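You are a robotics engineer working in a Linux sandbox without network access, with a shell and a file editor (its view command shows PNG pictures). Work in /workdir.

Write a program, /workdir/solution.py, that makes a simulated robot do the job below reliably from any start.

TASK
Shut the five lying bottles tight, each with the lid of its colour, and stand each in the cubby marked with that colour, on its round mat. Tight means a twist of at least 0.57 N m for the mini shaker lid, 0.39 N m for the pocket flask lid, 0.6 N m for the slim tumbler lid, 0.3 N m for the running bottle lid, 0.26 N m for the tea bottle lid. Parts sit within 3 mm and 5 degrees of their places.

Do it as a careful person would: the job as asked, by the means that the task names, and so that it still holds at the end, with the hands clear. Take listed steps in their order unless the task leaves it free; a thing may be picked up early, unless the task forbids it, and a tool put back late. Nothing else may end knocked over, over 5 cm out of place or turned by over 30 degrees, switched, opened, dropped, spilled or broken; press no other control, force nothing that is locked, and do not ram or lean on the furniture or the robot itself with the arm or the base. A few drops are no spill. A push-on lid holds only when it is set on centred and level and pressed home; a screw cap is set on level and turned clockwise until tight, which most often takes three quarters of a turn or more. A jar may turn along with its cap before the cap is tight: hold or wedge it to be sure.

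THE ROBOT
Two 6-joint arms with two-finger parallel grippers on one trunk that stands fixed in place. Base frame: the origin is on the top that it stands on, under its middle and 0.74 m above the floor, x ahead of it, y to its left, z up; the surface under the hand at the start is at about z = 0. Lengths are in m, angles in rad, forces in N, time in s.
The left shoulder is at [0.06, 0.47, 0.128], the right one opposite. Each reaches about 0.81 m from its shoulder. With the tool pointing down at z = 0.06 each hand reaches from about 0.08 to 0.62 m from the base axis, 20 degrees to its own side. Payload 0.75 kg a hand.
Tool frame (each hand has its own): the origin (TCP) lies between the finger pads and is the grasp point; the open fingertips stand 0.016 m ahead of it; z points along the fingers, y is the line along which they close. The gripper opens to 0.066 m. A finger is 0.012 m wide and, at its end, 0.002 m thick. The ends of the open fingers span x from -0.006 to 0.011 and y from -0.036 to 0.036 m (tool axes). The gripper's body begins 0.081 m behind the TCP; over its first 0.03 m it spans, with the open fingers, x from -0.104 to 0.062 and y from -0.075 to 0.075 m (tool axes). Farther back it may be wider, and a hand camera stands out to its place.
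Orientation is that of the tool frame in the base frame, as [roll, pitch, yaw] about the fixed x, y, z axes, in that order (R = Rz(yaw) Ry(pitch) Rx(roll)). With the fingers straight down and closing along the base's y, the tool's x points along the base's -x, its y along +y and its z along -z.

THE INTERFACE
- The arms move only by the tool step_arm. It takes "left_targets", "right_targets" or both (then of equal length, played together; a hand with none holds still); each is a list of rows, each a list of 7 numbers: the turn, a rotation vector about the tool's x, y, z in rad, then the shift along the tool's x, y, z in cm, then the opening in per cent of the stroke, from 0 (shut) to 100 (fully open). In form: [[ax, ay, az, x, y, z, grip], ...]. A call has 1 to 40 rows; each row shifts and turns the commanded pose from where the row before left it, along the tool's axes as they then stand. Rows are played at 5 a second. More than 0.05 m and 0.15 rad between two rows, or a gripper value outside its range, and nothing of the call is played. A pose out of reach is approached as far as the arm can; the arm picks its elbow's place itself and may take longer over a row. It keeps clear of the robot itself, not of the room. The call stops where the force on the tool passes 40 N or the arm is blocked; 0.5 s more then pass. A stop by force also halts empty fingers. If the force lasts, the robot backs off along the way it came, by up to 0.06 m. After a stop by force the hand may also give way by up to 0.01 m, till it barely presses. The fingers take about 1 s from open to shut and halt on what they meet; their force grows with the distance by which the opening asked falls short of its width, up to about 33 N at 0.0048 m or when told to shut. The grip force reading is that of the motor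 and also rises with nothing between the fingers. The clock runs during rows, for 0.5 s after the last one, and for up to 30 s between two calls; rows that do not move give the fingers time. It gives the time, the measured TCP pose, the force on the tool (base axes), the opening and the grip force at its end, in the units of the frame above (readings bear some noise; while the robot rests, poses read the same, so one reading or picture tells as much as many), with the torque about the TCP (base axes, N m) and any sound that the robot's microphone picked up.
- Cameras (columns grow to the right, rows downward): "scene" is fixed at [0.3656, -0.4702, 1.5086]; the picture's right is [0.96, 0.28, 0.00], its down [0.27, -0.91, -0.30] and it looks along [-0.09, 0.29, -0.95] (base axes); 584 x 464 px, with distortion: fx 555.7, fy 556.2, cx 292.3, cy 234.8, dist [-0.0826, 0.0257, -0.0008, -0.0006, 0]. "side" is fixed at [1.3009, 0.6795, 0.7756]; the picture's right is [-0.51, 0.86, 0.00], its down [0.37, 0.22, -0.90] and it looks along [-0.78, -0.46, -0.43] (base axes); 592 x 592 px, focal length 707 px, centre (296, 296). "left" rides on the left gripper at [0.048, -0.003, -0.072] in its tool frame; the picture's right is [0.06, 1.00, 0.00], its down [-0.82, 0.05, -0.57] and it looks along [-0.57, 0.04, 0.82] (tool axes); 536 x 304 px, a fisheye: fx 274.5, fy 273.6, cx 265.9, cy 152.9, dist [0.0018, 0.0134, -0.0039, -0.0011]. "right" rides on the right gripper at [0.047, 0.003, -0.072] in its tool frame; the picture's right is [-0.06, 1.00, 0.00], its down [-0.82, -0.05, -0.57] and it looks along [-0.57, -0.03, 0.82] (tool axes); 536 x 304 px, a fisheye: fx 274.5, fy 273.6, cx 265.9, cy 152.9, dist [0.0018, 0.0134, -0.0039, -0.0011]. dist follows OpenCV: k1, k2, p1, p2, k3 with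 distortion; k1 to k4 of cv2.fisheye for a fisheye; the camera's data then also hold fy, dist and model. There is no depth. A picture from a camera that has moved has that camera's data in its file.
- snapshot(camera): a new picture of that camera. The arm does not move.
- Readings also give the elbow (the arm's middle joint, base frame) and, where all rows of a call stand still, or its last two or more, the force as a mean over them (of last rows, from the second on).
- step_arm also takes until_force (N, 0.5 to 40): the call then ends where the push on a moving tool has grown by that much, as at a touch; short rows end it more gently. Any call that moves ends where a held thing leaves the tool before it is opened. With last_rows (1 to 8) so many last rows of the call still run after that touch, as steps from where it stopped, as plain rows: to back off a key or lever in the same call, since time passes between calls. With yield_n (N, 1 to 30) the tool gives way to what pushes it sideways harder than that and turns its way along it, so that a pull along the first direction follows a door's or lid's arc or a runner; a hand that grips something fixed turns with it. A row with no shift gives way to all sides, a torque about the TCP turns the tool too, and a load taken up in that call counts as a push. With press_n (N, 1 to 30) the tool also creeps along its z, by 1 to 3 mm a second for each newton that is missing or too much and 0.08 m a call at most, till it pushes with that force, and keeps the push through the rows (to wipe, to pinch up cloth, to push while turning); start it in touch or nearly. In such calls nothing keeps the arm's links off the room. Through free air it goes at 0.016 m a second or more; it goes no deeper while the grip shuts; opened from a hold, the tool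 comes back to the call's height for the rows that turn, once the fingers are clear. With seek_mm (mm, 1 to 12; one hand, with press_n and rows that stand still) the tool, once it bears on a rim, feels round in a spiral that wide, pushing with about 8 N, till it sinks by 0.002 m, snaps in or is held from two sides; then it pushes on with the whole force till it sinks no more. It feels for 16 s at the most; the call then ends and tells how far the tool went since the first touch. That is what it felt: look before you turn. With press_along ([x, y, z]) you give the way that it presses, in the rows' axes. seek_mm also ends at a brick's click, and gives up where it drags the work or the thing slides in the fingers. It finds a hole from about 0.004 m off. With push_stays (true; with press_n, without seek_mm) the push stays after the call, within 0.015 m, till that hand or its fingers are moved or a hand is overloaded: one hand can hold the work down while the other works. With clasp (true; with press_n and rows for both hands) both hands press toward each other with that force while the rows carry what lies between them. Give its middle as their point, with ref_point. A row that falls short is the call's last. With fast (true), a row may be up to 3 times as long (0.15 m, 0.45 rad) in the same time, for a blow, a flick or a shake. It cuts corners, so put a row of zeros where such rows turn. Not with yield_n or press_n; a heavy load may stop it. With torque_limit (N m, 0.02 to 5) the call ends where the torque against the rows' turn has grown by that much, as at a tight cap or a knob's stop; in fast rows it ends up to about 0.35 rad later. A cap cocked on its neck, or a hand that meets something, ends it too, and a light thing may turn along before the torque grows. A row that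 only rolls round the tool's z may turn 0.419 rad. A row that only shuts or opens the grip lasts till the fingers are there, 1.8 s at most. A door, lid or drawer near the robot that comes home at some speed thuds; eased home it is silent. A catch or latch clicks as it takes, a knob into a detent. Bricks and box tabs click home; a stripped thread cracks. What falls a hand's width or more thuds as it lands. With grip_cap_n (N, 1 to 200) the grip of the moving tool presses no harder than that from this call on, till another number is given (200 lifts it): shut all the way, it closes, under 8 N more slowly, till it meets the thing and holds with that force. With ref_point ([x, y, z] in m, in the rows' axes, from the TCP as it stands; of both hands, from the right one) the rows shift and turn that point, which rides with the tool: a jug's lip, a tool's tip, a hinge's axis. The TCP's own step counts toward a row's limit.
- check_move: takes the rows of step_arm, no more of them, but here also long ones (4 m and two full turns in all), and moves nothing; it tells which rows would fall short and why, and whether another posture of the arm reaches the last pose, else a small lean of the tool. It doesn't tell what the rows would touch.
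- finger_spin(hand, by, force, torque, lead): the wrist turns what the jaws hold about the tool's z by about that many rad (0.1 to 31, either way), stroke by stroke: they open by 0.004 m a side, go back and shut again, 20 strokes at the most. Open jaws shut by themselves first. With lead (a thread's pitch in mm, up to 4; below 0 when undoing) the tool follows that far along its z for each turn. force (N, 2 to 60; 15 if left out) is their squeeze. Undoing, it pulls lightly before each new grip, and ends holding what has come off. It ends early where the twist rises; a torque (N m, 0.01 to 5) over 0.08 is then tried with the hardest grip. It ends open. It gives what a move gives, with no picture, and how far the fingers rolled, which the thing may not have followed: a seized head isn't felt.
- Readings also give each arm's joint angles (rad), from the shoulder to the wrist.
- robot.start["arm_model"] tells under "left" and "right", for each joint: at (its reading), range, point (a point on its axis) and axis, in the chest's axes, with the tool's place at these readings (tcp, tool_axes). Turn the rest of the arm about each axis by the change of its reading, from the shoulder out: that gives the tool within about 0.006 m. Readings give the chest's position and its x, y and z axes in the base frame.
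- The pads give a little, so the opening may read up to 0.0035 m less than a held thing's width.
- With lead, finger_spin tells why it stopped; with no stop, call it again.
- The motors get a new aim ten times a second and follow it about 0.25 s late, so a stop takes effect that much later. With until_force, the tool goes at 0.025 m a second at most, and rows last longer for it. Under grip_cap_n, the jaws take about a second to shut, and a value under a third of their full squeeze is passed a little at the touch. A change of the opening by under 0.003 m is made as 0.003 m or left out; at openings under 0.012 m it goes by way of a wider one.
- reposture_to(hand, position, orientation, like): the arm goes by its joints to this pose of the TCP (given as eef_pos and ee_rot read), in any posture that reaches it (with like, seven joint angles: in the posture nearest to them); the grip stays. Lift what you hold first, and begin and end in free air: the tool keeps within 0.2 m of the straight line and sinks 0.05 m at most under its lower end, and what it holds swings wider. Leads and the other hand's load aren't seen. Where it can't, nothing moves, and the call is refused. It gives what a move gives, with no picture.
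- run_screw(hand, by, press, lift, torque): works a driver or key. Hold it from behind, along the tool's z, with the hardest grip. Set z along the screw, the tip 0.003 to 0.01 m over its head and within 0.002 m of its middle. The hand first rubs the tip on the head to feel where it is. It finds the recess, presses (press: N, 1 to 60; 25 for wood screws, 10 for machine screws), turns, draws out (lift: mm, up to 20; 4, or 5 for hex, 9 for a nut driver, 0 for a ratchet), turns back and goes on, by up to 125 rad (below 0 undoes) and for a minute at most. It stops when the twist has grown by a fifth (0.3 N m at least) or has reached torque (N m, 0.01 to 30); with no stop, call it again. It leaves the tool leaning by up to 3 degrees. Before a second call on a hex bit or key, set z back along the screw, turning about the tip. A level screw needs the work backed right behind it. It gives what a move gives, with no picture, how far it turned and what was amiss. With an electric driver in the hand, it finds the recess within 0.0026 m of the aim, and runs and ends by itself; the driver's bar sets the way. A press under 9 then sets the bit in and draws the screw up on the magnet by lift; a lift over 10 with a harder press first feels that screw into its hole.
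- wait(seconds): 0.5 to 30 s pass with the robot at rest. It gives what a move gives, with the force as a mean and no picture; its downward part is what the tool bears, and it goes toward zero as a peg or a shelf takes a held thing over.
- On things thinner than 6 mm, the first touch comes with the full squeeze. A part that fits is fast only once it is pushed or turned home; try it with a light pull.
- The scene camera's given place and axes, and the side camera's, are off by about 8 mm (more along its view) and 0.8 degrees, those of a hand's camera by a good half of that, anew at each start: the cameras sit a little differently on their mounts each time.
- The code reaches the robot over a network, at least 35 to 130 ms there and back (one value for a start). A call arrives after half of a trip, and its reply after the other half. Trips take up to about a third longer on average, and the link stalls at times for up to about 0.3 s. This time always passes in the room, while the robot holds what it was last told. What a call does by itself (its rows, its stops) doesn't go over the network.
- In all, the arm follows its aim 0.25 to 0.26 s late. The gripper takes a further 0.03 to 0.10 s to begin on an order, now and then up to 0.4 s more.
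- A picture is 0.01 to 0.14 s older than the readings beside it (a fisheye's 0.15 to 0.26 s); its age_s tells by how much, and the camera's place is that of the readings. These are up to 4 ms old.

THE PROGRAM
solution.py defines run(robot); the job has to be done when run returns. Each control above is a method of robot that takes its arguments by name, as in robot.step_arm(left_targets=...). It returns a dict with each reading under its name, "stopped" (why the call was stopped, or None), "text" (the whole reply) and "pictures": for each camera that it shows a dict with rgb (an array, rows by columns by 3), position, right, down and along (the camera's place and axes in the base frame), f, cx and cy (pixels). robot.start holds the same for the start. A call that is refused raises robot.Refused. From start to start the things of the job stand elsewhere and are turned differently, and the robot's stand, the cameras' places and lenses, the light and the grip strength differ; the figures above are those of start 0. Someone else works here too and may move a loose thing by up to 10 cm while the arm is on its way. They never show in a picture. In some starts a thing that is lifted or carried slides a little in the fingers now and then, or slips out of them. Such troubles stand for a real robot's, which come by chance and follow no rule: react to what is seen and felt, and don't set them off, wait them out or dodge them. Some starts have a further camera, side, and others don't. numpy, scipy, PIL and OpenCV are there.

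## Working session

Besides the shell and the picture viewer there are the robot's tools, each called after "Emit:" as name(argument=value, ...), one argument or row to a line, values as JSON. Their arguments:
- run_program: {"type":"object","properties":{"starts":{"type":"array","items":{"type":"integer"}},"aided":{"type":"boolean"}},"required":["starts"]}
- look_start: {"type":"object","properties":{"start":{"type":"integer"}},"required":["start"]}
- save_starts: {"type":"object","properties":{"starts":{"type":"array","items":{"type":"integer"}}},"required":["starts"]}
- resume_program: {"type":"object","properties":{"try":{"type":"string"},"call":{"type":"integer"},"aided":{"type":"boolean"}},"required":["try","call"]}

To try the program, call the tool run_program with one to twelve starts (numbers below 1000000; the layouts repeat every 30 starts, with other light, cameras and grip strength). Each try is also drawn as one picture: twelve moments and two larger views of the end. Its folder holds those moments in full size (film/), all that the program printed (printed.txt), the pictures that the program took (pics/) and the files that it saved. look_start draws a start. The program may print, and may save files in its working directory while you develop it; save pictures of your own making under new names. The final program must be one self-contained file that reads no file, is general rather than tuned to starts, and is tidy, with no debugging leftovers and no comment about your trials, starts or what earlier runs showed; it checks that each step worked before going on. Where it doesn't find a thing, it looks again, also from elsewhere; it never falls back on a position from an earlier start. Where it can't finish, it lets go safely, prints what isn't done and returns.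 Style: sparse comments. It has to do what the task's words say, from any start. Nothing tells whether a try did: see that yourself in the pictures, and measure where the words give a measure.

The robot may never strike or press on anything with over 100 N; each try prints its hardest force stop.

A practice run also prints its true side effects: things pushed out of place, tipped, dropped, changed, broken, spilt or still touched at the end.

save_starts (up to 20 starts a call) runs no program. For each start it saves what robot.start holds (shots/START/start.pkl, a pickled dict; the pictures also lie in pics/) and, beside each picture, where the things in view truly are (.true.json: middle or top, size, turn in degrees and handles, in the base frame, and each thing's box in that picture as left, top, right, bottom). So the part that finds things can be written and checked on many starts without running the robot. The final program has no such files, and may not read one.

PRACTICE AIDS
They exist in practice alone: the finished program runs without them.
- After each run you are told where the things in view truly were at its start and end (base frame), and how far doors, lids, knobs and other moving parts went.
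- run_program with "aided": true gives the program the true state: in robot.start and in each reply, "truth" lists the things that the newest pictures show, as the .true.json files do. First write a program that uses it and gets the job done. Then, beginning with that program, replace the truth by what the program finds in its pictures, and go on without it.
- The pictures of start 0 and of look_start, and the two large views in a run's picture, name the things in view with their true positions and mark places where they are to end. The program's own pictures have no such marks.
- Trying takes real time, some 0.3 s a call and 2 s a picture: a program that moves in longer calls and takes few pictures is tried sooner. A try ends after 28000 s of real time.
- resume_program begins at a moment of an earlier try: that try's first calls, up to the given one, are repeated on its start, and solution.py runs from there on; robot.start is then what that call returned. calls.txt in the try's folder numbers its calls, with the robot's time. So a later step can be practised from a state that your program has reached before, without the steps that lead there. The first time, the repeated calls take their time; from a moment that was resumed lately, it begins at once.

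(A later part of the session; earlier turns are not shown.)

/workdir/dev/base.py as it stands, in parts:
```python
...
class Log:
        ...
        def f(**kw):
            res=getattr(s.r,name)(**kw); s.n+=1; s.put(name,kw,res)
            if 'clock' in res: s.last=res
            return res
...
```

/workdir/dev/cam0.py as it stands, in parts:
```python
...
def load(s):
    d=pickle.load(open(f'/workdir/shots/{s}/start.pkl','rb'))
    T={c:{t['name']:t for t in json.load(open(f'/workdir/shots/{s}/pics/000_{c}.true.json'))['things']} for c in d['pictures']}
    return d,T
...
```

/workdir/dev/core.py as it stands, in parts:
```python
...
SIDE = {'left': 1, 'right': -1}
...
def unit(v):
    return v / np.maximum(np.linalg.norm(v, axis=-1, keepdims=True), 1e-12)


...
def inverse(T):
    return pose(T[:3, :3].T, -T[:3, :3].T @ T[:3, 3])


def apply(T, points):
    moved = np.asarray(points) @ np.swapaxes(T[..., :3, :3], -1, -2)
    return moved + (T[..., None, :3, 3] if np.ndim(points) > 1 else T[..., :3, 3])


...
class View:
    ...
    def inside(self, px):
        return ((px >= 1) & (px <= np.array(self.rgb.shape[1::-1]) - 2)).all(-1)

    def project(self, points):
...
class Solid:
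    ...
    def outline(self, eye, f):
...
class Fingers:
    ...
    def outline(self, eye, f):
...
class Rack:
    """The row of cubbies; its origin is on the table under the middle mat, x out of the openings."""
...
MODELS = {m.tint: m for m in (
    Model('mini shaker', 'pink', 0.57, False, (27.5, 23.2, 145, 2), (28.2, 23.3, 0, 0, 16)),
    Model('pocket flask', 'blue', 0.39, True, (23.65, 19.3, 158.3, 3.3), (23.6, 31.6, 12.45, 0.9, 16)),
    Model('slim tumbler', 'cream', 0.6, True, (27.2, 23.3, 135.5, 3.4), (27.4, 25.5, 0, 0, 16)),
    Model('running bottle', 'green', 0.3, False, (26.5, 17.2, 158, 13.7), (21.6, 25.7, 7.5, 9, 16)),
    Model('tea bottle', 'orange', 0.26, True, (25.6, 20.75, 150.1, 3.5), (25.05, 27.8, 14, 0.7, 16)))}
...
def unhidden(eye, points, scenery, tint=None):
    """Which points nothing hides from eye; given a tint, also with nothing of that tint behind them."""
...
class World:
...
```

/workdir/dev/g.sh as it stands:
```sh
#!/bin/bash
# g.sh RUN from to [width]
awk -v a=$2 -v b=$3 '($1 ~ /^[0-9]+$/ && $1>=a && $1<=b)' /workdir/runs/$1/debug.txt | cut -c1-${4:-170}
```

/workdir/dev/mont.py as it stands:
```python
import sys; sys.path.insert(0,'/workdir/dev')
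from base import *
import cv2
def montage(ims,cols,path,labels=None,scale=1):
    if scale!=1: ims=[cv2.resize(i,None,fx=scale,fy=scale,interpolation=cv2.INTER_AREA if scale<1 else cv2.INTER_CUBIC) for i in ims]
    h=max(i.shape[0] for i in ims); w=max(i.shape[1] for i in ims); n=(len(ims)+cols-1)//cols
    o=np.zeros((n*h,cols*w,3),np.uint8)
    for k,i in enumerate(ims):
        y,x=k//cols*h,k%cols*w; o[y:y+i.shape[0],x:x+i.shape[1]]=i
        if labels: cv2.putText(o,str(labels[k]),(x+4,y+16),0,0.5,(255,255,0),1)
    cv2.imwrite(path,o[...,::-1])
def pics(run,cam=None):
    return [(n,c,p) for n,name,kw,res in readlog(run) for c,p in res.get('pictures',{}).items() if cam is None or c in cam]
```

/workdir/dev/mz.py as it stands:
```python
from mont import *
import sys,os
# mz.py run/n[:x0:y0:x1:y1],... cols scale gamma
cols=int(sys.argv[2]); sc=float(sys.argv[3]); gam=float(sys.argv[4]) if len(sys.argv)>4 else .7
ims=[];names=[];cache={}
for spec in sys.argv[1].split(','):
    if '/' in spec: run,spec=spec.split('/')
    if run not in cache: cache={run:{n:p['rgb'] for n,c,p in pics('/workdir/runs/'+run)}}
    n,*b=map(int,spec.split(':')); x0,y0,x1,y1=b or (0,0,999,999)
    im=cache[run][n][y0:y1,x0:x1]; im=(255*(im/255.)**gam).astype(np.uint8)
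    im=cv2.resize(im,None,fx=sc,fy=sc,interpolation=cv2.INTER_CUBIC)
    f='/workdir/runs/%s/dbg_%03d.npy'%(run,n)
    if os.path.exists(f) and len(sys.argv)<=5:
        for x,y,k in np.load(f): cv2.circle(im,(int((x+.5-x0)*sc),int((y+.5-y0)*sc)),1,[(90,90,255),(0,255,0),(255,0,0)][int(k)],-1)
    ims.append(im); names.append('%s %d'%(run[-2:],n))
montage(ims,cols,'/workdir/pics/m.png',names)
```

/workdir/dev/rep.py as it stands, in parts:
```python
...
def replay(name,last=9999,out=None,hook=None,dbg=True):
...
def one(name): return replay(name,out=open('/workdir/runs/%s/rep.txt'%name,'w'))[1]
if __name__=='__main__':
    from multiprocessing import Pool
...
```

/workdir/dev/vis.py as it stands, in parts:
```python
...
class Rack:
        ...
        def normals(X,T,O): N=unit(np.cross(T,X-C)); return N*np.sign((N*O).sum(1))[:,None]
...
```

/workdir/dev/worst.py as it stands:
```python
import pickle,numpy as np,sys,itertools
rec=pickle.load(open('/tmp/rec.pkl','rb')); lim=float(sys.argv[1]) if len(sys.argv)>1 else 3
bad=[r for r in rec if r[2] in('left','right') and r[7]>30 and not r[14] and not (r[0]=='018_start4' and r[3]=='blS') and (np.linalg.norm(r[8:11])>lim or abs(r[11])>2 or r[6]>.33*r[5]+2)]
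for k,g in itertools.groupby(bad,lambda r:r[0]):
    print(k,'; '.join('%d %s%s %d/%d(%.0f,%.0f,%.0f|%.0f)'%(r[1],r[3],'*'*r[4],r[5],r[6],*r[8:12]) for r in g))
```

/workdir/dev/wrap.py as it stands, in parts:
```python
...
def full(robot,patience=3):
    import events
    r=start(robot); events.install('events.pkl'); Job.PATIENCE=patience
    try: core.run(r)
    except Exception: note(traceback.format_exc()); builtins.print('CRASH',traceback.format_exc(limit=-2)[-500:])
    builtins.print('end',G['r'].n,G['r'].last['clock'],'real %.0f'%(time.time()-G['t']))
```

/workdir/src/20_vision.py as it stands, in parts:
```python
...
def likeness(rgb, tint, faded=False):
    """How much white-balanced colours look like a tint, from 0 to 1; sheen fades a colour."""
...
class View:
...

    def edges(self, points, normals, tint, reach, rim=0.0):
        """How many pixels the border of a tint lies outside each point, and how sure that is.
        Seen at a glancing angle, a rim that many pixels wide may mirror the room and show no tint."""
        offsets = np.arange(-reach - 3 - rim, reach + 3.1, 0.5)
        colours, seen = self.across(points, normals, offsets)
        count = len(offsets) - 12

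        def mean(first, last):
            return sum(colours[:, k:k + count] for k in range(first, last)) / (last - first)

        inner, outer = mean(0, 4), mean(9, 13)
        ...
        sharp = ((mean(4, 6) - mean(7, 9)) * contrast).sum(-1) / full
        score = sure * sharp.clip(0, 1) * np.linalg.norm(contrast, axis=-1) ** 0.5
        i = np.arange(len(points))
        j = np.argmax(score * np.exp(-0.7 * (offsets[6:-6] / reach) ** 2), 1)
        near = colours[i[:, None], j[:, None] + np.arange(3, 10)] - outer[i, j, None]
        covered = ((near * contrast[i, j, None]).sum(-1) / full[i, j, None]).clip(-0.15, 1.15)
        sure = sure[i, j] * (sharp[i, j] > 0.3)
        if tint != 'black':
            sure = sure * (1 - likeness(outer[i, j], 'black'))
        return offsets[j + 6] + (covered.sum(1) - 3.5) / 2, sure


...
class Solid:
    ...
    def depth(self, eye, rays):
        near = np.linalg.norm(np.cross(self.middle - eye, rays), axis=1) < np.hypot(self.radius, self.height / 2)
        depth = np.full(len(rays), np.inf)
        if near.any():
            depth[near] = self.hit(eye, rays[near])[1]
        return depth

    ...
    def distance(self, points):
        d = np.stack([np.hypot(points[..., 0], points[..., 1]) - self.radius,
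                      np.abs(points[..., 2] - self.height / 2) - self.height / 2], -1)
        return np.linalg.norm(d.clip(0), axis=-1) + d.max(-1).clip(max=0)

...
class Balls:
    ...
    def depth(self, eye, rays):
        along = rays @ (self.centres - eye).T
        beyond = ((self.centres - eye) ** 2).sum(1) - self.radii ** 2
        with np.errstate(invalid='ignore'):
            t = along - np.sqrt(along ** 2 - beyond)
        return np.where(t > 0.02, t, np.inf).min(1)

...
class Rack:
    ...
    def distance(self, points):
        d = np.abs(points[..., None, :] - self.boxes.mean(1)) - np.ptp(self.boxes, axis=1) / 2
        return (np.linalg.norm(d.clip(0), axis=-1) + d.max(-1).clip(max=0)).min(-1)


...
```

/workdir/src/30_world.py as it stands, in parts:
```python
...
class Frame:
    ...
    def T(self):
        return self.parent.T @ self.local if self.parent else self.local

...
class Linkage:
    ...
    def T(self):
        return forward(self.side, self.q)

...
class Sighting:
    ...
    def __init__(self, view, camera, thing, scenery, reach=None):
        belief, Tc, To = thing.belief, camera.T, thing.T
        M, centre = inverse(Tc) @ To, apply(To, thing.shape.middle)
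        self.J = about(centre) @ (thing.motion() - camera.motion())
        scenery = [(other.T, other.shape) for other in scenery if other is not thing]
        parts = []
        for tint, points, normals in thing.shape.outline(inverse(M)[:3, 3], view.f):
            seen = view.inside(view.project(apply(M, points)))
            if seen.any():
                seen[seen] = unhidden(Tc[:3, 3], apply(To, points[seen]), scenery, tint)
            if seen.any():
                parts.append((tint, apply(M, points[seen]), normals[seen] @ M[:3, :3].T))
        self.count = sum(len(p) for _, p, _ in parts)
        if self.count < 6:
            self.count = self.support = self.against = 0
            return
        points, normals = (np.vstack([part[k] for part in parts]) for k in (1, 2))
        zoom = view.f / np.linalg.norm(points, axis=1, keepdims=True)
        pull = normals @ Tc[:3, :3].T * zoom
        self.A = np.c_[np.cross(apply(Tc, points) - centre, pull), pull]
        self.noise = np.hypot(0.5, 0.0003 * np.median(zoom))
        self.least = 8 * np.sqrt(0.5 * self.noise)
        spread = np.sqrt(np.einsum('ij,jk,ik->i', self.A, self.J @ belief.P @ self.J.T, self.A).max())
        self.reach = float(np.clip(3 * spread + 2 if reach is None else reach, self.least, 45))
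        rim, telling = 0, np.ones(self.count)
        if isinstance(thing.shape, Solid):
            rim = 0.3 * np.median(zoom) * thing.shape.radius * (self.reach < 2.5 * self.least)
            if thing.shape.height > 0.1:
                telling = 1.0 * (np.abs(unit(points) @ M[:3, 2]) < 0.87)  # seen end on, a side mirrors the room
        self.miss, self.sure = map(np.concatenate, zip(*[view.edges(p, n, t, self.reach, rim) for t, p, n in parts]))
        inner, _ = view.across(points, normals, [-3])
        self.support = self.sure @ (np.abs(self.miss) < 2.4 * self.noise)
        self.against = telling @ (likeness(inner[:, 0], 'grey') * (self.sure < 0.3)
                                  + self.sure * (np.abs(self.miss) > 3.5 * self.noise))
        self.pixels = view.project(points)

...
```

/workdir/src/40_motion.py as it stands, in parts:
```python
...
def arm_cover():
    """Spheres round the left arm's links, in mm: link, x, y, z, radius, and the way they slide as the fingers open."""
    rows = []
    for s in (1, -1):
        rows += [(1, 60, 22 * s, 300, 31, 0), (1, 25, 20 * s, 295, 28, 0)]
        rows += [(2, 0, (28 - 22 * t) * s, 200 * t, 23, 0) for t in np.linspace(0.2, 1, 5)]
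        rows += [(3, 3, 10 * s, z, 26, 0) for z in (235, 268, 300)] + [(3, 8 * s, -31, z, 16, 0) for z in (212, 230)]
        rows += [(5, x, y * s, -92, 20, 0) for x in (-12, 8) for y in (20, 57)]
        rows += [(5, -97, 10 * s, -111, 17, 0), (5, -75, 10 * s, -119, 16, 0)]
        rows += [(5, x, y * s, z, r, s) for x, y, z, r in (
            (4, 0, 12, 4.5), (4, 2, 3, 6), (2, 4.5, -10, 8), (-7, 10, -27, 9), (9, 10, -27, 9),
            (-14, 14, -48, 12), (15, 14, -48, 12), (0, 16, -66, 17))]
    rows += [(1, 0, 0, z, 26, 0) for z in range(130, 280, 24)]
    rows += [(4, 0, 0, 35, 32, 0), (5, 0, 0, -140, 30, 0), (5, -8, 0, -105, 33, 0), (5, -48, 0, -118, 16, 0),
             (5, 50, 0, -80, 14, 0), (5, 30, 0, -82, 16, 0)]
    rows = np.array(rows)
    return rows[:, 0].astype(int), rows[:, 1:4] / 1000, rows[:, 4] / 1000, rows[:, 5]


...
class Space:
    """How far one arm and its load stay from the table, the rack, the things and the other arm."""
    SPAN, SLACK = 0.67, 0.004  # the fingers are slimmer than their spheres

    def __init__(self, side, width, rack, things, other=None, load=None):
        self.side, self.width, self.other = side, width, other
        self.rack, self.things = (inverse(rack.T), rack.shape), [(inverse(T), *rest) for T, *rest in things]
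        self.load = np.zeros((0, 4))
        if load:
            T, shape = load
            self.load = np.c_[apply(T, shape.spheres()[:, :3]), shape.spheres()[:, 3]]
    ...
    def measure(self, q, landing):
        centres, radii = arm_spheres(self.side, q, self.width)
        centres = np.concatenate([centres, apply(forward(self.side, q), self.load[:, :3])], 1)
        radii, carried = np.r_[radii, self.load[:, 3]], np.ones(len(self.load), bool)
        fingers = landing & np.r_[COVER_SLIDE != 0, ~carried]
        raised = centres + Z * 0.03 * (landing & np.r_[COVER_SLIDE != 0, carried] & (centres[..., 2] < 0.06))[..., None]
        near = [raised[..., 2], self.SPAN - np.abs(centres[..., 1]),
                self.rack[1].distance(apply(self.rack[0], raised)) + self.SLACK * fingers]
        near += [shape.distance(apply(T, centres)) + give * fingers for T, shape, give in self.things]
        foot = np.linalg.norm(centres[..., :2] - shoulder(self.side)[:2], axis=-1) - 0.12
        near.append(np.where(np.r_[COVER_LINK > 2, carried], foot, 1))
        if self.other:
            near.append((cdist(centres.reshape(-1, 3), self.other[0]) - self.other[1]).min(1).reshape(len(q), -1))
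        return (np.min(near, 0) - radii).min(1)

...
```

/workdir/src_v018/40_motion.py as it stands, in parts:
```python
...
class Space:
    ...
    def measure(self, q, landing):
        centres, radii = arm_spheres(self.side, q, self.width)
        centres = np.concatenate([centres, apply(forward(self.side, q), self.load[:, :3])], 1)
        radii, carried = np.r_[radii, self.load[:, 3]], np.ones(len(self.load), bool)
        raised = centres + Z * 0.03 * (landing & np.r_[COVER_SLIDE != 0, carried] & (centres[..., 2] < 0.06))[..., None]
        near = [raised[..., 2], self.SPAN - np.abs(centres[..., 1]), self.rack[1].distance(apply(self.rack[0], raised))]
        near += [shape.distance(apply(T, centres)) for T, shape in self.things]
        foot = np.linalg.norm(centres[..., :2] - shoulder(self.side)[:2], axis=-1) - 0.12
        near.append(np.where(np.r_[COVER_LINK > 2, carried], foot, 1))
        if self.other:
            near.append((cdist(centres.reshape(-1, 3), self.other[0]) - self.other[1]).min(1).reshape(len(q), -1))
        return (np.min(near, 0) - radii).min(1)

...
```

View /workdir/start0/pics/000_side.png

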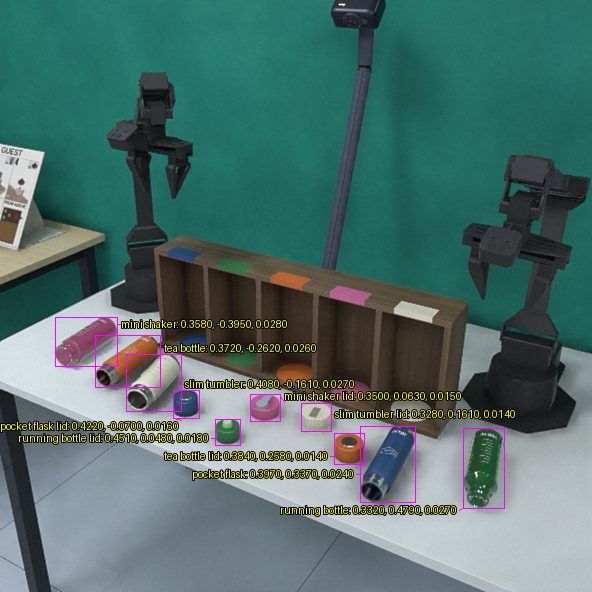

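```bash
cd /workdir/dev && python3 - <<'E'
import pickle,collections,numpy as np
rec=pickle.load(open('/tmp/rec.pkl','rb'))
G=collections.defaultdict(list)
for r in rec:
    if r[2] in('left','right') and r[7]>40 and not r[14]: G[('hand' if r[4] else 'cubby' if r[12] else 'lying' if r[13]>45 else 'table',r[3])].append(r[8:11])
for k in sorted(G):
    a=np.array(G[k]); print(k,len(a),np.median(a,0).round(1),(1.5*np.median(np.abs(a-np.median(a,0)),0)).round(1))
E
bash g.sh 021_start10 600 690 150 | grep -v glide
```

```text
('cubby', 'blS') 9 [2.2 0.3 0.2] [1.4 0.1 0. ]
('cubby', 'crS') 27 [ 1.6 -0.1 -0.3] [1.1 0.4 0. ]
('cubby', 'grS') 10 [ 0.9 -0.1  0. ] [0.3 0.6 0. ]
('cubby', 'orS') 27 [ 1.8 -0.1  0.1] [0.2 0.3 0. ]
('cubby', 'piS') 25 [ 0.4  0.1 -0.5] [0.4 0.3 0. ]
('hand', 'bl') 24 [-0.1  0.5  0.2] [0.5 0.7 0.6]
('hand', 'blL') 22 [0.2 0.2 0.9] [0.7 0.5 0.4]
('hand', 'blS') 26 [0.9 0.3 0.1] [0.5 0.4 0.5]
('hand', 'cr') 22 [ 0.4  0.2 -0. ] [0.5 0.7 0.6]
('hand', 'crL') 20 [ 0.5 -0.1 -0.8] [0.9 0.7 0.9]
('hand', 'crS') 36 [ 0.1 -0.3 -0.1] [0.7 0.5 0.7]
('hand', 'gr') 25 [-0.2 -0.   0.7] [1.3 0.7 1.6]
('hand', 'grL') 22 [ 0.1  0.3 -0.4] [0.7 0.4 0.7]
('hand', 'grS') 32 [ 0.2  0.3 -0.1] [0.6 0.5 0.6]
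('hand', 'or') 29 [ 0.4 -0.2  0.9] [0.7 0.7 0.9]
('hand', 'orL') 24 [-0.1 -0.2  0.6] [0.6 0.4 0.8]
('hand', 'orS') 48 [1.1 0.3 0.3] [0.7 0.4 0.8]
('hand', 'pi') 23 [-0.6  0.4  0.3] [1.2 0.5 1.6]
('hand', 'piL') 20 [ 0.2 -0.  -0.5] [0.8 0.9 0.6]
('hand', 'piS') 36 [ 0.2 -0.1 -0.1] [0.6 0.5 0.6]
('lying', 'bl') 61 [-0.   0.1 -0.4] [0.5 0.7 0. ]
('lying', 'cr') 79 [0.2 0.4 0.2] [0.4 0.6 0. ]
('lying', 'gr') 42 [ 0.8 -0.2 -0.5] [0.9 0.8 0. ]
('lying', 'or') 52 [ 0.3  0.4 -0.4] [0.5 0.7 0. ]
('lying', 'pi') 40 [ 0.4  0.3 -0.5] [0.8 0.9 0. ]
('table', 'bl') 5 [1.1 0.5 0.1] [2.3 0.9 0. ]
('table', 'blL') 58 [0.4 0.1 0.2] [0.7 0.6 0. ]
('table', 'blS') 20 [ 0.4 -0.3  0.1] [0.2 0.7 0. ]
('table', 'cr') 5 [-0.6 -0.2 -0.3] [0.7 0.5 0. ]
('table', 'crL') 33 [ 0.8 -0.8 -0.5] [0.4 0.7 0. ]
('table', 'crS') 20 [ 0.3  0.  -0.3] [0.4 0.9 0. ]
('table', 'gr') 5 [-0.6  1.2 -0. ] [1.2 1.3 0. ]
('table', 'grL') 35 [ 0.1  0.3 -0.7] [0.5 1.  0. ]
('table', 'grS') 20 [ 0.5  0.  -0. ] [0.7 0.4 0. ]
('table', 'or') 6 [ 0.6 -0.8  0. ] [2.7 1.3 0. ]
('table', 'orL') 71 [-0.1 -0.3  0.2] [0.7 0.4 0. ]
('table', 'orS') 24 [ 0.3 -0.6  0. ] [0.6 1.1 0. ]
('table', 'pi') 5 [ 0.1 -0.  -0.5] [2.5 0.5 0. ]
('table', 'piL') 34 [-0.4 -0.2 -0.5] [0.7 0.5 0. ]
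('table', 'piS') 20 [ 0.5  0.2 -0.5] [0.7 0.9 0. ]
600 > release right
603 look right d1.0 crS:118/3(-0,2,-0) 
603 > next_step
604 look scene d0.0  
604 STEP shelve crS l 1044.1 
605 > pick left crS
607 look left d0.5 rack:42/0 crS:125/0(1,4,-0) 
609 look left d0.2 rack:43/0 crS:117/5(1,4,-0) 
613 look left d0.2 rack:22/0 crS:129/1(1,4,-0) 
613 > close_on left crS
618 look left d0.2 rack:19/0 crS*:128/0(1,7,1|2d) 
618 > carry_in left
620 look left d0.0 crS*:130/3(38,4,-0|32d) 
622 look left d0.1 crS*:135/1(30,3,0|26d) 
624 look left d0.9 crS*:117/0(16,1,-1|14d) 
625 > seat left
626 look left d0.3 rack:22/2 crS*:61/0(-2,1,-1) 
630   off crS held [-1.5 -0.5]
633 look left d0.2 rack:23/2 crS*:63/0(-2,1,-1) 
635   off crS held [0.9 1. ]
638 look left d0.1 rack:23/2 crS*:65/0(-1,1,-1) 
640   off crS held [ 2.2 -0.9]
642 look left d0.1 rack:23/2 crS*:58/0(-0,2,-1) 
644   off crS held [-0.3  0.1]
644 > release left
647 look left d0.4 rack:27/0 crS:28/1(1,2,-0) 
647   off crS  [3.4 1.3]
647   off crS  [3.4 1.3]
649 look left d0.4 rack:29/1 crS:49/0(0,1,-0) 
651 look left d0.4 rack:22/1 crS:60/0(-0,1,-0) 
651 > close_on left crS
656 > seat left
657 look left d0.2 rack:23/2 crS*:60/0(-1,1,0) 
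660   off crS held [-1.7 -1.1]
660 > release left
663 look left d0.4 rack:28/0 crS:25/0(1,2,-0) 
663   off crS  [ 0.5 -0.8]
663   off crS  [ 0.5 -0.8]
665 look left d0.1 rack:59/0 
666 look left d0.1 rack:60/0 
666 Setback: the slim tumbler is not where it should be
666 Traceback (most recent call last):
666 > let_go
666 > free_hand right
667 > free_hand left
669 > survey
670 look scene d0.0  MISS crS
671 look side d0.0  MISS crS
673 look left d0.3 rack:8/0 MISS crS
675 look left d0.0  MISS crS
677 look left d0.2 rack:130/1 MISS crS
680 look right d0.3  MISS crS
682 look right d0.0  MISS crS
684 look right d0.5 rack:137/0 MISS crS
685 > next_step
686 look scene d0.0  MISS crS
686 Setback: nothing more is in sight and within reach
686 Traceback (most recent call last):
686 > let_go
686 > free_hand left
687 > free_hand right
688 > survey
689 look scene d0.0  MISS crS
690 look side d0.0  MISS crS
```

```bash
cd /workdir/dev && python3 mz.py 021_start10/657,663,665,021_start7/135,021_start9/735,021_start3/517 2 1.5 0.8; for r in 3 7 9; do grep -n "STEP" ../runs/021_start$r/debug.txt | cut -d: -f2 | cut -d' ' -f1,3,4,5 | tr '\n' ';'; echo; done
```

```text
18 shut gr l;112 shelve grS r;151 shut bl l;238 shelve blS r;272 shut or r;362 shelve orS r;397 shut cr r;479 shelve crS l;527 shut pi r;615 shelve piS l;
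18 shut bl l;100 shelve blS r;140 shut gr l;215 shelve grS r;269 shut cr r;355 shelve crS l;409 shut or r;500 shelve orS r;533 shut pi r;612 shelve piS l;
18 shut pi r;97 shelve piS l;154 shut or r;240 shelve orS l;314 shut cr r;394 shelve crS l;452 move grL r;476 shut gr l;557 shelve grS r;601 move blL r;622 shut bl l;706 shelve blS r;Traceback (most recent call last):
  File "/workdir/dev/mz.py", line 10, in <module>
    im=cache[run][n][y0:y1,x0:x1]; im=(255*(im/255.)**gam).astype(np.uint8)
       ~~~~~~~~~~^^^
KeyError: 135
```

```bash
cd /workdir/dev && bash g.sh 021_start7 125 140 100 | grep look;  bash g.sh 021_start9 728 740 100 | grep look; bash g.sh 021_start7 255 268 100 | grep look; bash g.sh 021_start3 605 646 100 | grep look | tail -3
```

```text
125 look right d0.5 rack:13/0 blS*:37/1(-2,1,-0) 
131 look right d0.2 rack:14/0 blS*:45/1(-0,1,0) 
136 look right d0.4 rack:37/0 blS:33/2(0,1,0) 
138 look right d0.3 rack:93/1 pi:13/0(-3,-0,-1) blS:24/1(0,1,0) cr:18/0(-2,-1,0) 
140 look scene d0.3 pi:22/0(-4,1,-1) cr:39/1(-2,-2,0) gr:43/0(5,-0,-1) or:28/0(-3,-0,-0) piL:24/0(0,
728 look right d0.3 rack:16/0 blS*:21/0(5,4,1) 
735 look right d0.6 rack:35/0 blS:22/1(5,4,0) 
737 look right d0.4 rack:92/0 
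260 look right d0.2 rack:8/0 grS*:55/0(0,1,-1) 
265 look right d0.5 rack:39/0 grS:75/3(-1,1,0) 
267 look right d0.5 rack:84/1 grS:85/0(0,0,0) 
635 look left d0.2 rack:17/0 piS*:58/0(-3,-1,-0) 
640 look left d0.7 rack:46/0 piS:73/0(-4,-0,-1) 
642 look left d0.5 rack:94/1 piS:54/2(-3,0,-1) 
```

```bash
cd /workdir/dev && python3 mz.py 021_start10/657:120:0:420:304,663:120:0:420:304,665:120:0:420:304,021_start7/136:120:0:420:304,138:120:0:420:304,267:120:0:420:304,021_start9/735:120:0:420:304,021_start3/640:120:0:420:304 4 1.5 0.8
```

```text
(no output)
```

View /workdir/pics/m.png

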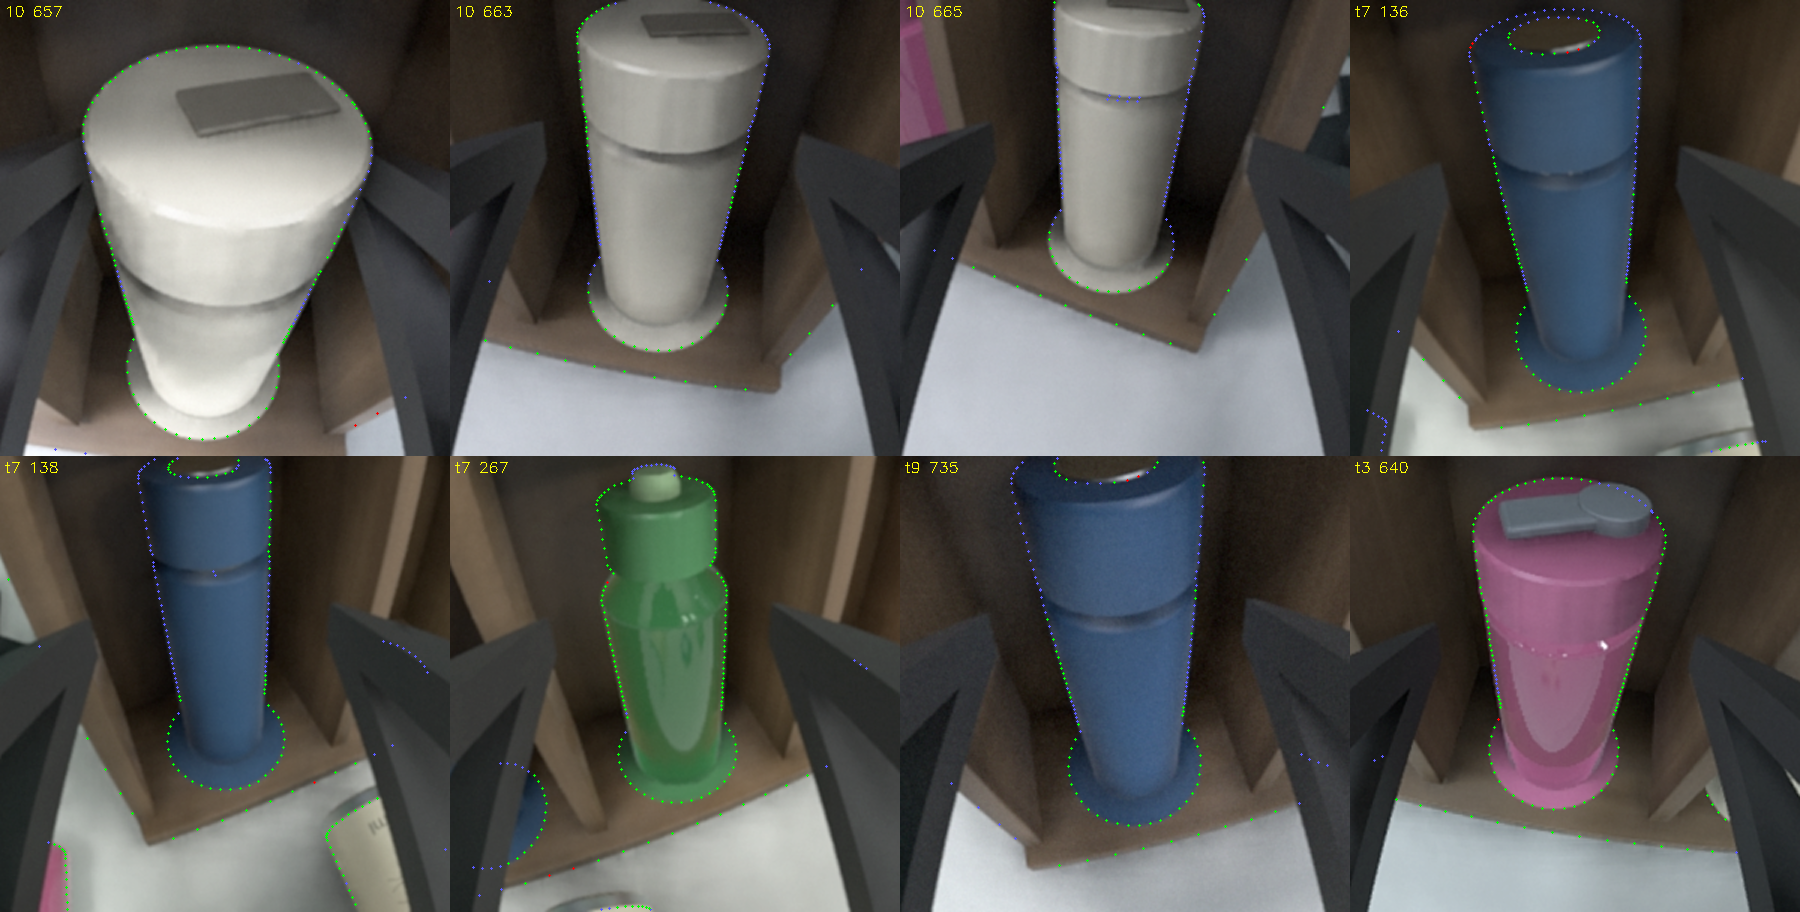

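```bash
cd /workdir && python3 - <<'E'
def sub(p,a,b):
    s=open(p).read(); assert s.count(a)==1,(p,a,s.count(a)); open(p,'w').write(s.replace(a,b))
sub('src/20_vision.py','''    def edges(self, points, normals, tint, reach, rim=0.0):
        """How many pixels the border of a tint lies outside each point, and how sure that is.
        Seen at a glancing angle, a rim that many pixels wide may mirror the room and show no tint."""''',
'''    def edges(self, points, normals, tint, shady, reach, rim=0.0):
        """How many pixels the border of a tint lies outside each point, and how sure that is.
        Black beyond it is taken for a finger in the way, unless the background there is shady.
        Seen at a glancing angle, a rim that many pixels wide may mirror the room and show no tint."""''')
sub('src/20_vision.py','''            sure = sure * (1 - likeness(outer[i, j], 'black'))''','''            sure = sure * np.where(shady, 1, 1 - likeness(outer[i, j], 'black'))''')
sub('src/30_world.py','''        scenery = [(other.T, other.shape) for other in scenery if other is not thing]
        parts = []''','''        racks = [(inverse(other.T) @ Tc, other.shape) for other in scenery if other.shape.tint == 'wood']
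        scenery = [(other.T, other.shape) for other in scenery if other is not thing]
        parts = []''')
sub('src/30_world.py','''                parts.append((tint, apply(M, points[seen]), normals[seen] @ M[:3, :3].T))
        self.count = sum(len(p) for _, p, _ in parts)''','''                points = apply(M, points[seen])
                shady = sum(np.isfinite(rack.depth(T[:3, 3], unit(points) @ T[:3, :3].T)) for T, rack in racks)
                parts.append((points, normals[seen] @ M[:3, :3].T, tint, shady))
        self.count = sum(len(part[0]) for part in parts)''')
sub('src/30_world.py','''for part in parts]) for k in (1, 2))''','''for part in parts]) for k in (0, 1))''')
sub('src/30_world.py','''zip(*[view.edges(p, n, t, self.reach, rim) for t, p, n in parts]))''','''zip(*[view.edges(*part, self.reach, rim) for part in parts]))''')
sub('src/40_motion.py','''            (-14, 14, -48, 12), (15, 14, -48, 12), (0, 16, -66, 17))]
''','''            (-14, 14, -48, 12), (15, 14, -48, 12), (0, 16, -66, 17))]
        rows += [(5, 12 - 0.19 * z, min(2 - z / 2, 20) * s, z, 6, s) for z in range(-8, -51, -6)]
''')
sub('src/40_motion.py','''self.SPAN - np.abs(centres[..., 1]),
                self.rack[1].distance(apply(self.rack[0], raised)) + self.SLACK * fingers]''','''self.SPAN - np.abs(centres[..., 1]), self.rack[1].distance(apply(self.rack[0], raised))]''')
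sub('src/40_motion.py','''# the fingers are slimmer than their spheres''','''# the fingertips are slimmer than their spheres''')
E
python3 dev/build.py; cd dev; cat > cub.py <<'E'
import pickle,itertools,collections,numpy as np
rec=pickle.load(open('/tmp/rec.pkl','rb'))
R=[r for r in rec if r[2] in('left','right') and r[12] and not r[14] and r[3].endswith('S') and r[7]>30]
for c in ('blS','grS','orS','piS','crS'):
    for held in (1,0):
        a=np.array([r[5:11] for r in R if r[3]==c and r[4]==held])
        if len(a): print(c,'held'*held or 'free',len(a),'sup %.2f ag %.2f'%((a[:,0]/a[:,2]).mean(),(a[:,1]/a[:,2]).mean()),'x %.2f+-%.2f [%.1f %.1f] y %.2f+-%.2f'%(a[:,3].mean(),a[:,3].std(),a[:,3].min(),a[:,3].max(),a[:,4].mean(),a[:,4].std()))
E
export OMP_NUM_THREADS=1; python3 cub.py; python3 rep.py 021_start3,021_start5,021_start7,021_start8,021_start9,021_start10 > /tmp/rep.txt; python3 cub.py; python3 worst.py 4
```

```text
blS held 5 sup 0.45 ag 0.01 x 1.23+-0.50 [0.5 2.0] y 0.49+-0.41
blS free 9 sup 0.30 ag 0.01 x 1.91+-0.80 [0.9 3.1] y 0.26+-0.13
grS held 12 sup 0.59 ag 0.01 x 0.76+-0.22 [0.2 1.1] y 0.33+-0.39
grS free 10 sup 0.75 ag 0.00 x 0.82+-0.39 [0.1 1.5] y 0.01+-0.43
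orS held 24 sup 0.75 ag 0.02 x 1.51+-0.51 [0.6 2.5] y 0.19+-0.28
orS free 27 sup 0.87 ag 0.04 x 1.81+-0.37 [1.4 3.0] y -0.07+-0.27
piS held 16 sup 0.70 ag 0.00 x 0.75+-0.92 [-0.2 3.6] y -0.09+-0.34
piS free 25 sup 0.78 ag 0.00 x 0.52+-0.45 [-0.2 1.5] y 0.19+-0.29
crS held 16 sup 0.54 ag 0.00 x -0.08+-0.39 [-0.7 0.8] y -0.33+-0.35
crS free 27 sup 0.59 ag 0.00 x 1.50+-0.69 [0.6 2.9] y -0.16+-0.41
blS held 5 sup 0.88 ag 0.03 x 1.18+-0.43 [0.6 1.9] y 0.49+-0.41
blS free 10 sup 0.95 ag 0.01 x 1.93+-0.62 [1.1 3.0] y 0.16+-0.21
grS held 12 sup 0.86 ag 0.02 x 0.84+-0.28 [0.3 1.2] y 0.34+-0.38
grS free 10 sup 0.90 ag 0.01 x 0.64+-0.40 [-0.2 1.2] y -0.05+-0.40
orS held 24 sup 0.89 ag 0.03 x 1.63+-0.50 [0.6 2.5] y 0.18+-0.27
orS free 27 sup 0.92 ag 0.04 x 1.83+-0.36 [1.4 2.9] y -0.07+-0.27
piS held 16 sup 0.81 ag 0.03 x 0.69+-0.85 [-0.2 3.2] y -0.08+-0.30
piS free 25 sup 0.89 ag 0.00 x 0.47+-0.47 [-0.4 1.5] y 0.12+-0.31
crS held 16 sup 0.98 ag 0.00 x -0.15+-0.51 [-1.2 0.9] y -0.31+-0.34
crS free 30 sup 0.96 ag 0.00 x 1.42+-0.73 [0.2 2.9] y -0.20+-0.39
021_start3 430 cr 76/5(4,-2,-0|0)
021_start5 252 cr 34/6(-6,1,0|-0); 283 pi* 35/10(-2,2,-0|-3); 409 or 63/0(4,-2,0|0); 415 or* 19/0(4,-4,0|4); 417 or* 44/0(4,-2,2|3); 421 or* 49/0(4,-2,3|3); 452 orS 86/17(4,-7,0|0)
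021_start7 165 gr* 64/8(1,-3,5|-0); 237 grS* 79/4(-1,0,-0|-2); 354 crS 82/35(1,-2,-0|0); 499 orS 70/28(2,-2,0|0); 561 pi* 47/20(1,2,-2|-3); 667 piS* 58/22(3,-0,2|2)
021_start9 5 bl 71/0(-11,3,-0|-0); 5 gr 36/0(-12,1,-1|-0); 37 pi 32/14(-1,2,-1|-0); 199 or* 42/0(1,1,2|3); 353 crL* 52/9(2,1,-2|-2); 393 crS 113/6(4,-3,-0|0)
021_start10 430 gr 98/0(5,-1,-1|-0); 433 gr* 91/1(5,-0,-2|0); 454 grL* 58/0(0,-0,-1|-2)
```

```bash
cd /workdir/dev && cat > dim1.py <<'E'
"""collect outline measurements of shut bottles and the rack"""
from rep import *
import rep
def gather(name):
    out=[]; _study=World.study; ctx={}
    def hook(n,cam,w,truth): ctx.update(n=n,truth=truth)
    def study(w,cam):
        S=_study(w,cam)
        if cam in SIDE:
            view=w.views[cam]; Tc=w.cameras[cam].T; parts={}
            for t in [w.rack]+[b for b in w.bottles.values() if b.capped and b.found and b in S and S[b].support>40]:
                To=t.T; M=inverse(Tc)@To; sc=[(o.T,o.shape) for o in w.scenery if o is not t]; rows=[]
                for tint,P,N in t.shape.outline(inverse(M)[:3,3],view.f):
                    if not len(P): continue
                    ok=view.inside(view.project(apply(M,P)))
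                    if ok.any(): ok[ok]=unhidden(Tc[:3,3],apply(To,P[ok]),sc,tint)
                    if not ok.any(): continue
                    P,N=P[ok],N[ok]; pc=apply(M,P); R=inverse(w.rack.T)@Tc
                    shady=np.isfinite(w.rack.shape.depth(R[:3,3],unit(pc)@R[:3,:3].T))
                    miss,sure=view.edges(pc,N@M[:3,:3].T,tint,shady,4.)
                    rows.append(np.c_[P,N,miss,sure,view.f/np.linalg.norm(pc,axis=1),np.full(len(P),tint=='wood')])
                if rows: parts['rack' if t is w.rack else t.model.tint]=(np.vstack(rows),inverse(w.rack.T)@To,bool(t.parent),ctx['truth'].get(getattr(t,'name',0)))
            if len(parts)>1 or parts and 'rack' not in parts: out.append((name,ctx['n'],cam,inverse(w.rack.T)@Tc,w.rack.T,parts))
        return S
    World.study=study; replay(name,hook=hook,dbg=False); World.study=_study
    return out
if __name__=='__main__':
    from multiprocessing import Pool
    D=sum(Pool(2).map(gather,sys.argv[1].split(','),1),[]); pickle.dump(D,open('/tmp/dim.pkl','wb')); print(len(D))
E
OMP_NUM_THREADS=1 python3 dim1.py 021_start3,021_start5,021_start7,021_start8,021_start9,021_start10
cat > dim2.py <<'E'
from core import *
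import pickle,sys,scipy.sparse as sp,scipy.sparse.linalg as sl
np.set_printoptions(precision=2,suppress=True,linewidth=200)
D=pickle.load(open('/tmp/dim.pkl','rb')); idx={}; prior={}
def slot(k,s):
    if k not in idx: idx[k]=len(idx); prior[k]=s
    return idx[k]
I=[];Jc=[];V=[];b=[];W=[];tag=[]
def rows(cols,miss,w,t):
    r=len(b)+np.arange(len(miss))
    for k,s,v in cols: I.append(r); Jc.append(np.full(len(r),slot(k,s))); V.append(np.broadcast_to(v,len(r)))
    b.extend(miss); W.extend(np.broadcast_to(w,len(r))); tag.extend([t]*len(r))
for run,n,cam,Tc,Tr,parts in D:
    p=Tr[:2,3]; nom=np.array([min((.164,.214),key=lambda v:abs(v-p[0])),min((0,.05),key=lambda v:abs(v-p[1]))])
    for name,(a,To,held,tr) in parts.items():
        a=a[a[:,7]>.5]
        if len(a)<3: continue
        P,N,miss,zoom,wood=a[:,:3],a[:,3:6],a[:,6],a[:,8]/1000,a[:,9]>0
        Pw=apply(To,P); Nw=N@To[:3,:3].T*zoom[:,None]; Nl=N*zoom[:,None]
        cols=[((run,n,'c',k),1.5,Nw[:,k]) for k in range(3)]+[((run,n,'r',k),6,np.cross(Pw-Tc[:3,3],Nw)[:,k]) for k in range(3)]
        radial=(unit(P*[1,1,0])*Nl).sum(1)
        if name=='rack':
            mat=~wood&(P[:,2]<.02); c=np.c_[0*P[:,0],np.round(P[:,1]/Rack.PITCH)*Rack.PITCH,P[:,2]]
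            cols+=[('matr',2,mat*(unit(P-c)*Nl).sum(1)),('matz',1,mat*Nl[:,2]),('lipx',2,wood*(abs(P[:,0]-Rack.LIP)<1e-5)*Nl[:,0]),('front',2,wood*(abs(P[:,0]-Rack.FRONT)<1e-5)*Nl[:,0]),('half',2,wood*(abs(P[:,1])>.325)*Nl[:,1]*np.sign(P[:,1])),('pitch',1,mat*Nl[:,1]*c[:,1]/Rack.PITCH),('tagx',2,~wood*~mat*Nl[:,0]),('top',2,(P[:,2]>.23)*Nl[:,2])]
            cols+=[((run,n,'sw',name),.25,1.*mat)]
        else:
            m=MODELS[name]; lid=P[:,2]>m.seat-1e-5; top=P[:,2]>m.seat+m.skirt-.0011; boss=top&(np.hypot(P[:,0],P[:,1])<m.lid.radius-.003); foot=P[:,2]<.009
            cols+=[((name,'top'),2,top*Nl[:,2]),((name,'bossz'),2,boss*Nl[:,2]),((name,'bossr'),2,boss*radial),((name,'lidr'),1,(lid&~boss)*radial),((name,'r'),1,~lid*radial),((name,'foot'),2,foot*Nl[:,2]),((name,'taper'),1,~lid*radial*(1-P[:,2]/.12)),((run,n,'sw',name),.25,1.+0*miss)]
            if held or not tr or tr['tilt']>0:
                cols+=[((run,n,name,'p',k),3,Nw[:,k]) for k in range(3)]+[((run,n,name,'t',k),30,np.cross(Pw-apply(To,Z*.14),Nw)[:,k]) for k in range(2)]
            else:
                key=(run,name,*tr['centre'][:2]); d=(np.array(tr['centre'][:2])-nom-To[:2,3])*1000; miss=miss-Nw[:,:2]@d
                cols+=[((key,k),.35,Nw[:,k]) for k in range(2)]+[('rackx',2,-Nw[:,0]),('floor',1,Nw[:,2]*(To[2,3]>.005))]
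        rows(cols,miss,1/np.hypot(.5,.3*zoom),name)
A=sp.csr_matrix((np.concatenate(V),(np.concatenate(I),np.concatenate(Jc)))); b=np.array(b); W=np.array(W); x=np.zeros(len(idx))
fix=sys.argv[1].split(',') if len(sys.argv)>1 else []
L=np.array([1e6 if (k in fix or isinstance(k,tuple) and k[-1] in fix) else 1/prior[k]**2 for k in idx])
for it in range(6):
    w=W**2/(1+((b-A@x)*W/(3 if it<2 else 1))**2)/3
    H=(A.T@sp.diags(w)@A+sp.diags(L)).tocsc(); lu=sl.splu(H); x=lu.solve(A.T@(w*b))
print('rms',np.median(abs(b-A@x))*1.5)
def sd(k): e=np.zeros(len(x)); e[idx[k]]=1; return lu.solve(e)[idx[k]]**.5
print(' '.join('%s %.2f(%.2f)'%(k,x[idx[k]],sd(k)) for k in idx if isinstance(k,str)))
for c in MODELS: print(c,' '.join('%s %.2f(%.2f)'%(k[1],x[idx[k]],sd(k)) for k in idx if isinstance(k,tuple) and k[0]==c))
e=np.array([x[idx[k]] for k in idx if isinstance(k,tuple) and isinstance(k[0],tuple) and k[1]==0]); print('pos x',e.mean(),e.std())
E
OMP_NUM_THREADS=1 python3 dim2.py; OMP_NUM_THREADS=1 python3 dim2.py matz,floor,taper
```

```text
382
rms 0.2833634461491278
rackx -0.48(0.09) floor -0.11(0.13) matr 0.07(0.03) matz 0.07(0.11) lipx 0.06(0.06) front -0.32(0.13) half 0.64(0.15) pitch 0.12(0.04) tagx -0.69(1.09) top -1.07(0.31)
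pink top 0.10(0.15) bossz 0.00(2.00) bossr 0.00(2.00) lidr 0.18(0.05) r 0.37(0.05) foot 1.67(0.47) taper 0.61(0.07)
blue top -0.15(0.14) bossz -0.10(0.05) bossr 0.13(0.04) lidr 0.23(0.05) r 0.28(0.04) foot -2.05(0.41) taper -0.07(0.05)
cream top -0.49(0.13) bossz 0.00(2.00) bossr 0.00(2.00) lidr 0.35(0.05) r 0.23(0.05) foot -0.37(0.36) taper 0.19(0.07)
green top -0.01(0.15) bossz 0.17(0.65) bossr 0.96(0.59) lidr 0.03(0.05) r -0.25(0.06) foot 4.96(0.79) taper 0.42(0.09)
orange top -0.57(0.12) bossz -0.10(0.04) bossr 0.25(0.03) lidr 0.34(0.04) r 0.30(0.04) foot -2.78(0.39) taper -0.09(0.06)
pos x 0.0002283056953100021 0.21635734369915569
rms 0.28944559743507514
rackx -0.53(0.08) floor -0.00(0.00) matr 0.08(0.03) matz 0.00(0.00) lipx 0.08(0.04) front -0.32(0.13) half 0.68(0.15) pitch 0.13(0.04) tagx -0.67(1.09) top -1.08(0.31)
pink top -0.15(0.14) bossz 0.00(2.00) bossr 0.00(2.00) lidr 0.18(0.05) r 0.50(0.05) foot 0.67(0.46) taper 0.00(0.00)
blue top -0.15(0.14) bossz -0.09(0.05) bossr 0.11(0.04) lidr 0.22(0.05) r 0.26(0.04) foot -2.01(0.41) taper -0.00(0.00)
cream top -0.57(0.12) bossz 0.00(2.00) bossr 0.00(2.00) lidr 0.35(0.05) r 0.28(0.04) foot -0.47(0.36) taper 0.00(0.00)
green top -0.08(0.14) bossz 0.17(0.65) bossr 0.96(0.59) lidr 0.02(0.05) r -0.20(0.06) foot 5.34(0.78) taper 0.00(0.00)
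orange top -0.59(0.12) bossz -0.09(0.04) bossr 0.24(0.03) lidr 0.33(0.04) r 0.28(0.04) foot -2.73(0.39) taper -0.00(0.00)
pos x 0.0002540356515850564 0.22665354008636915
```

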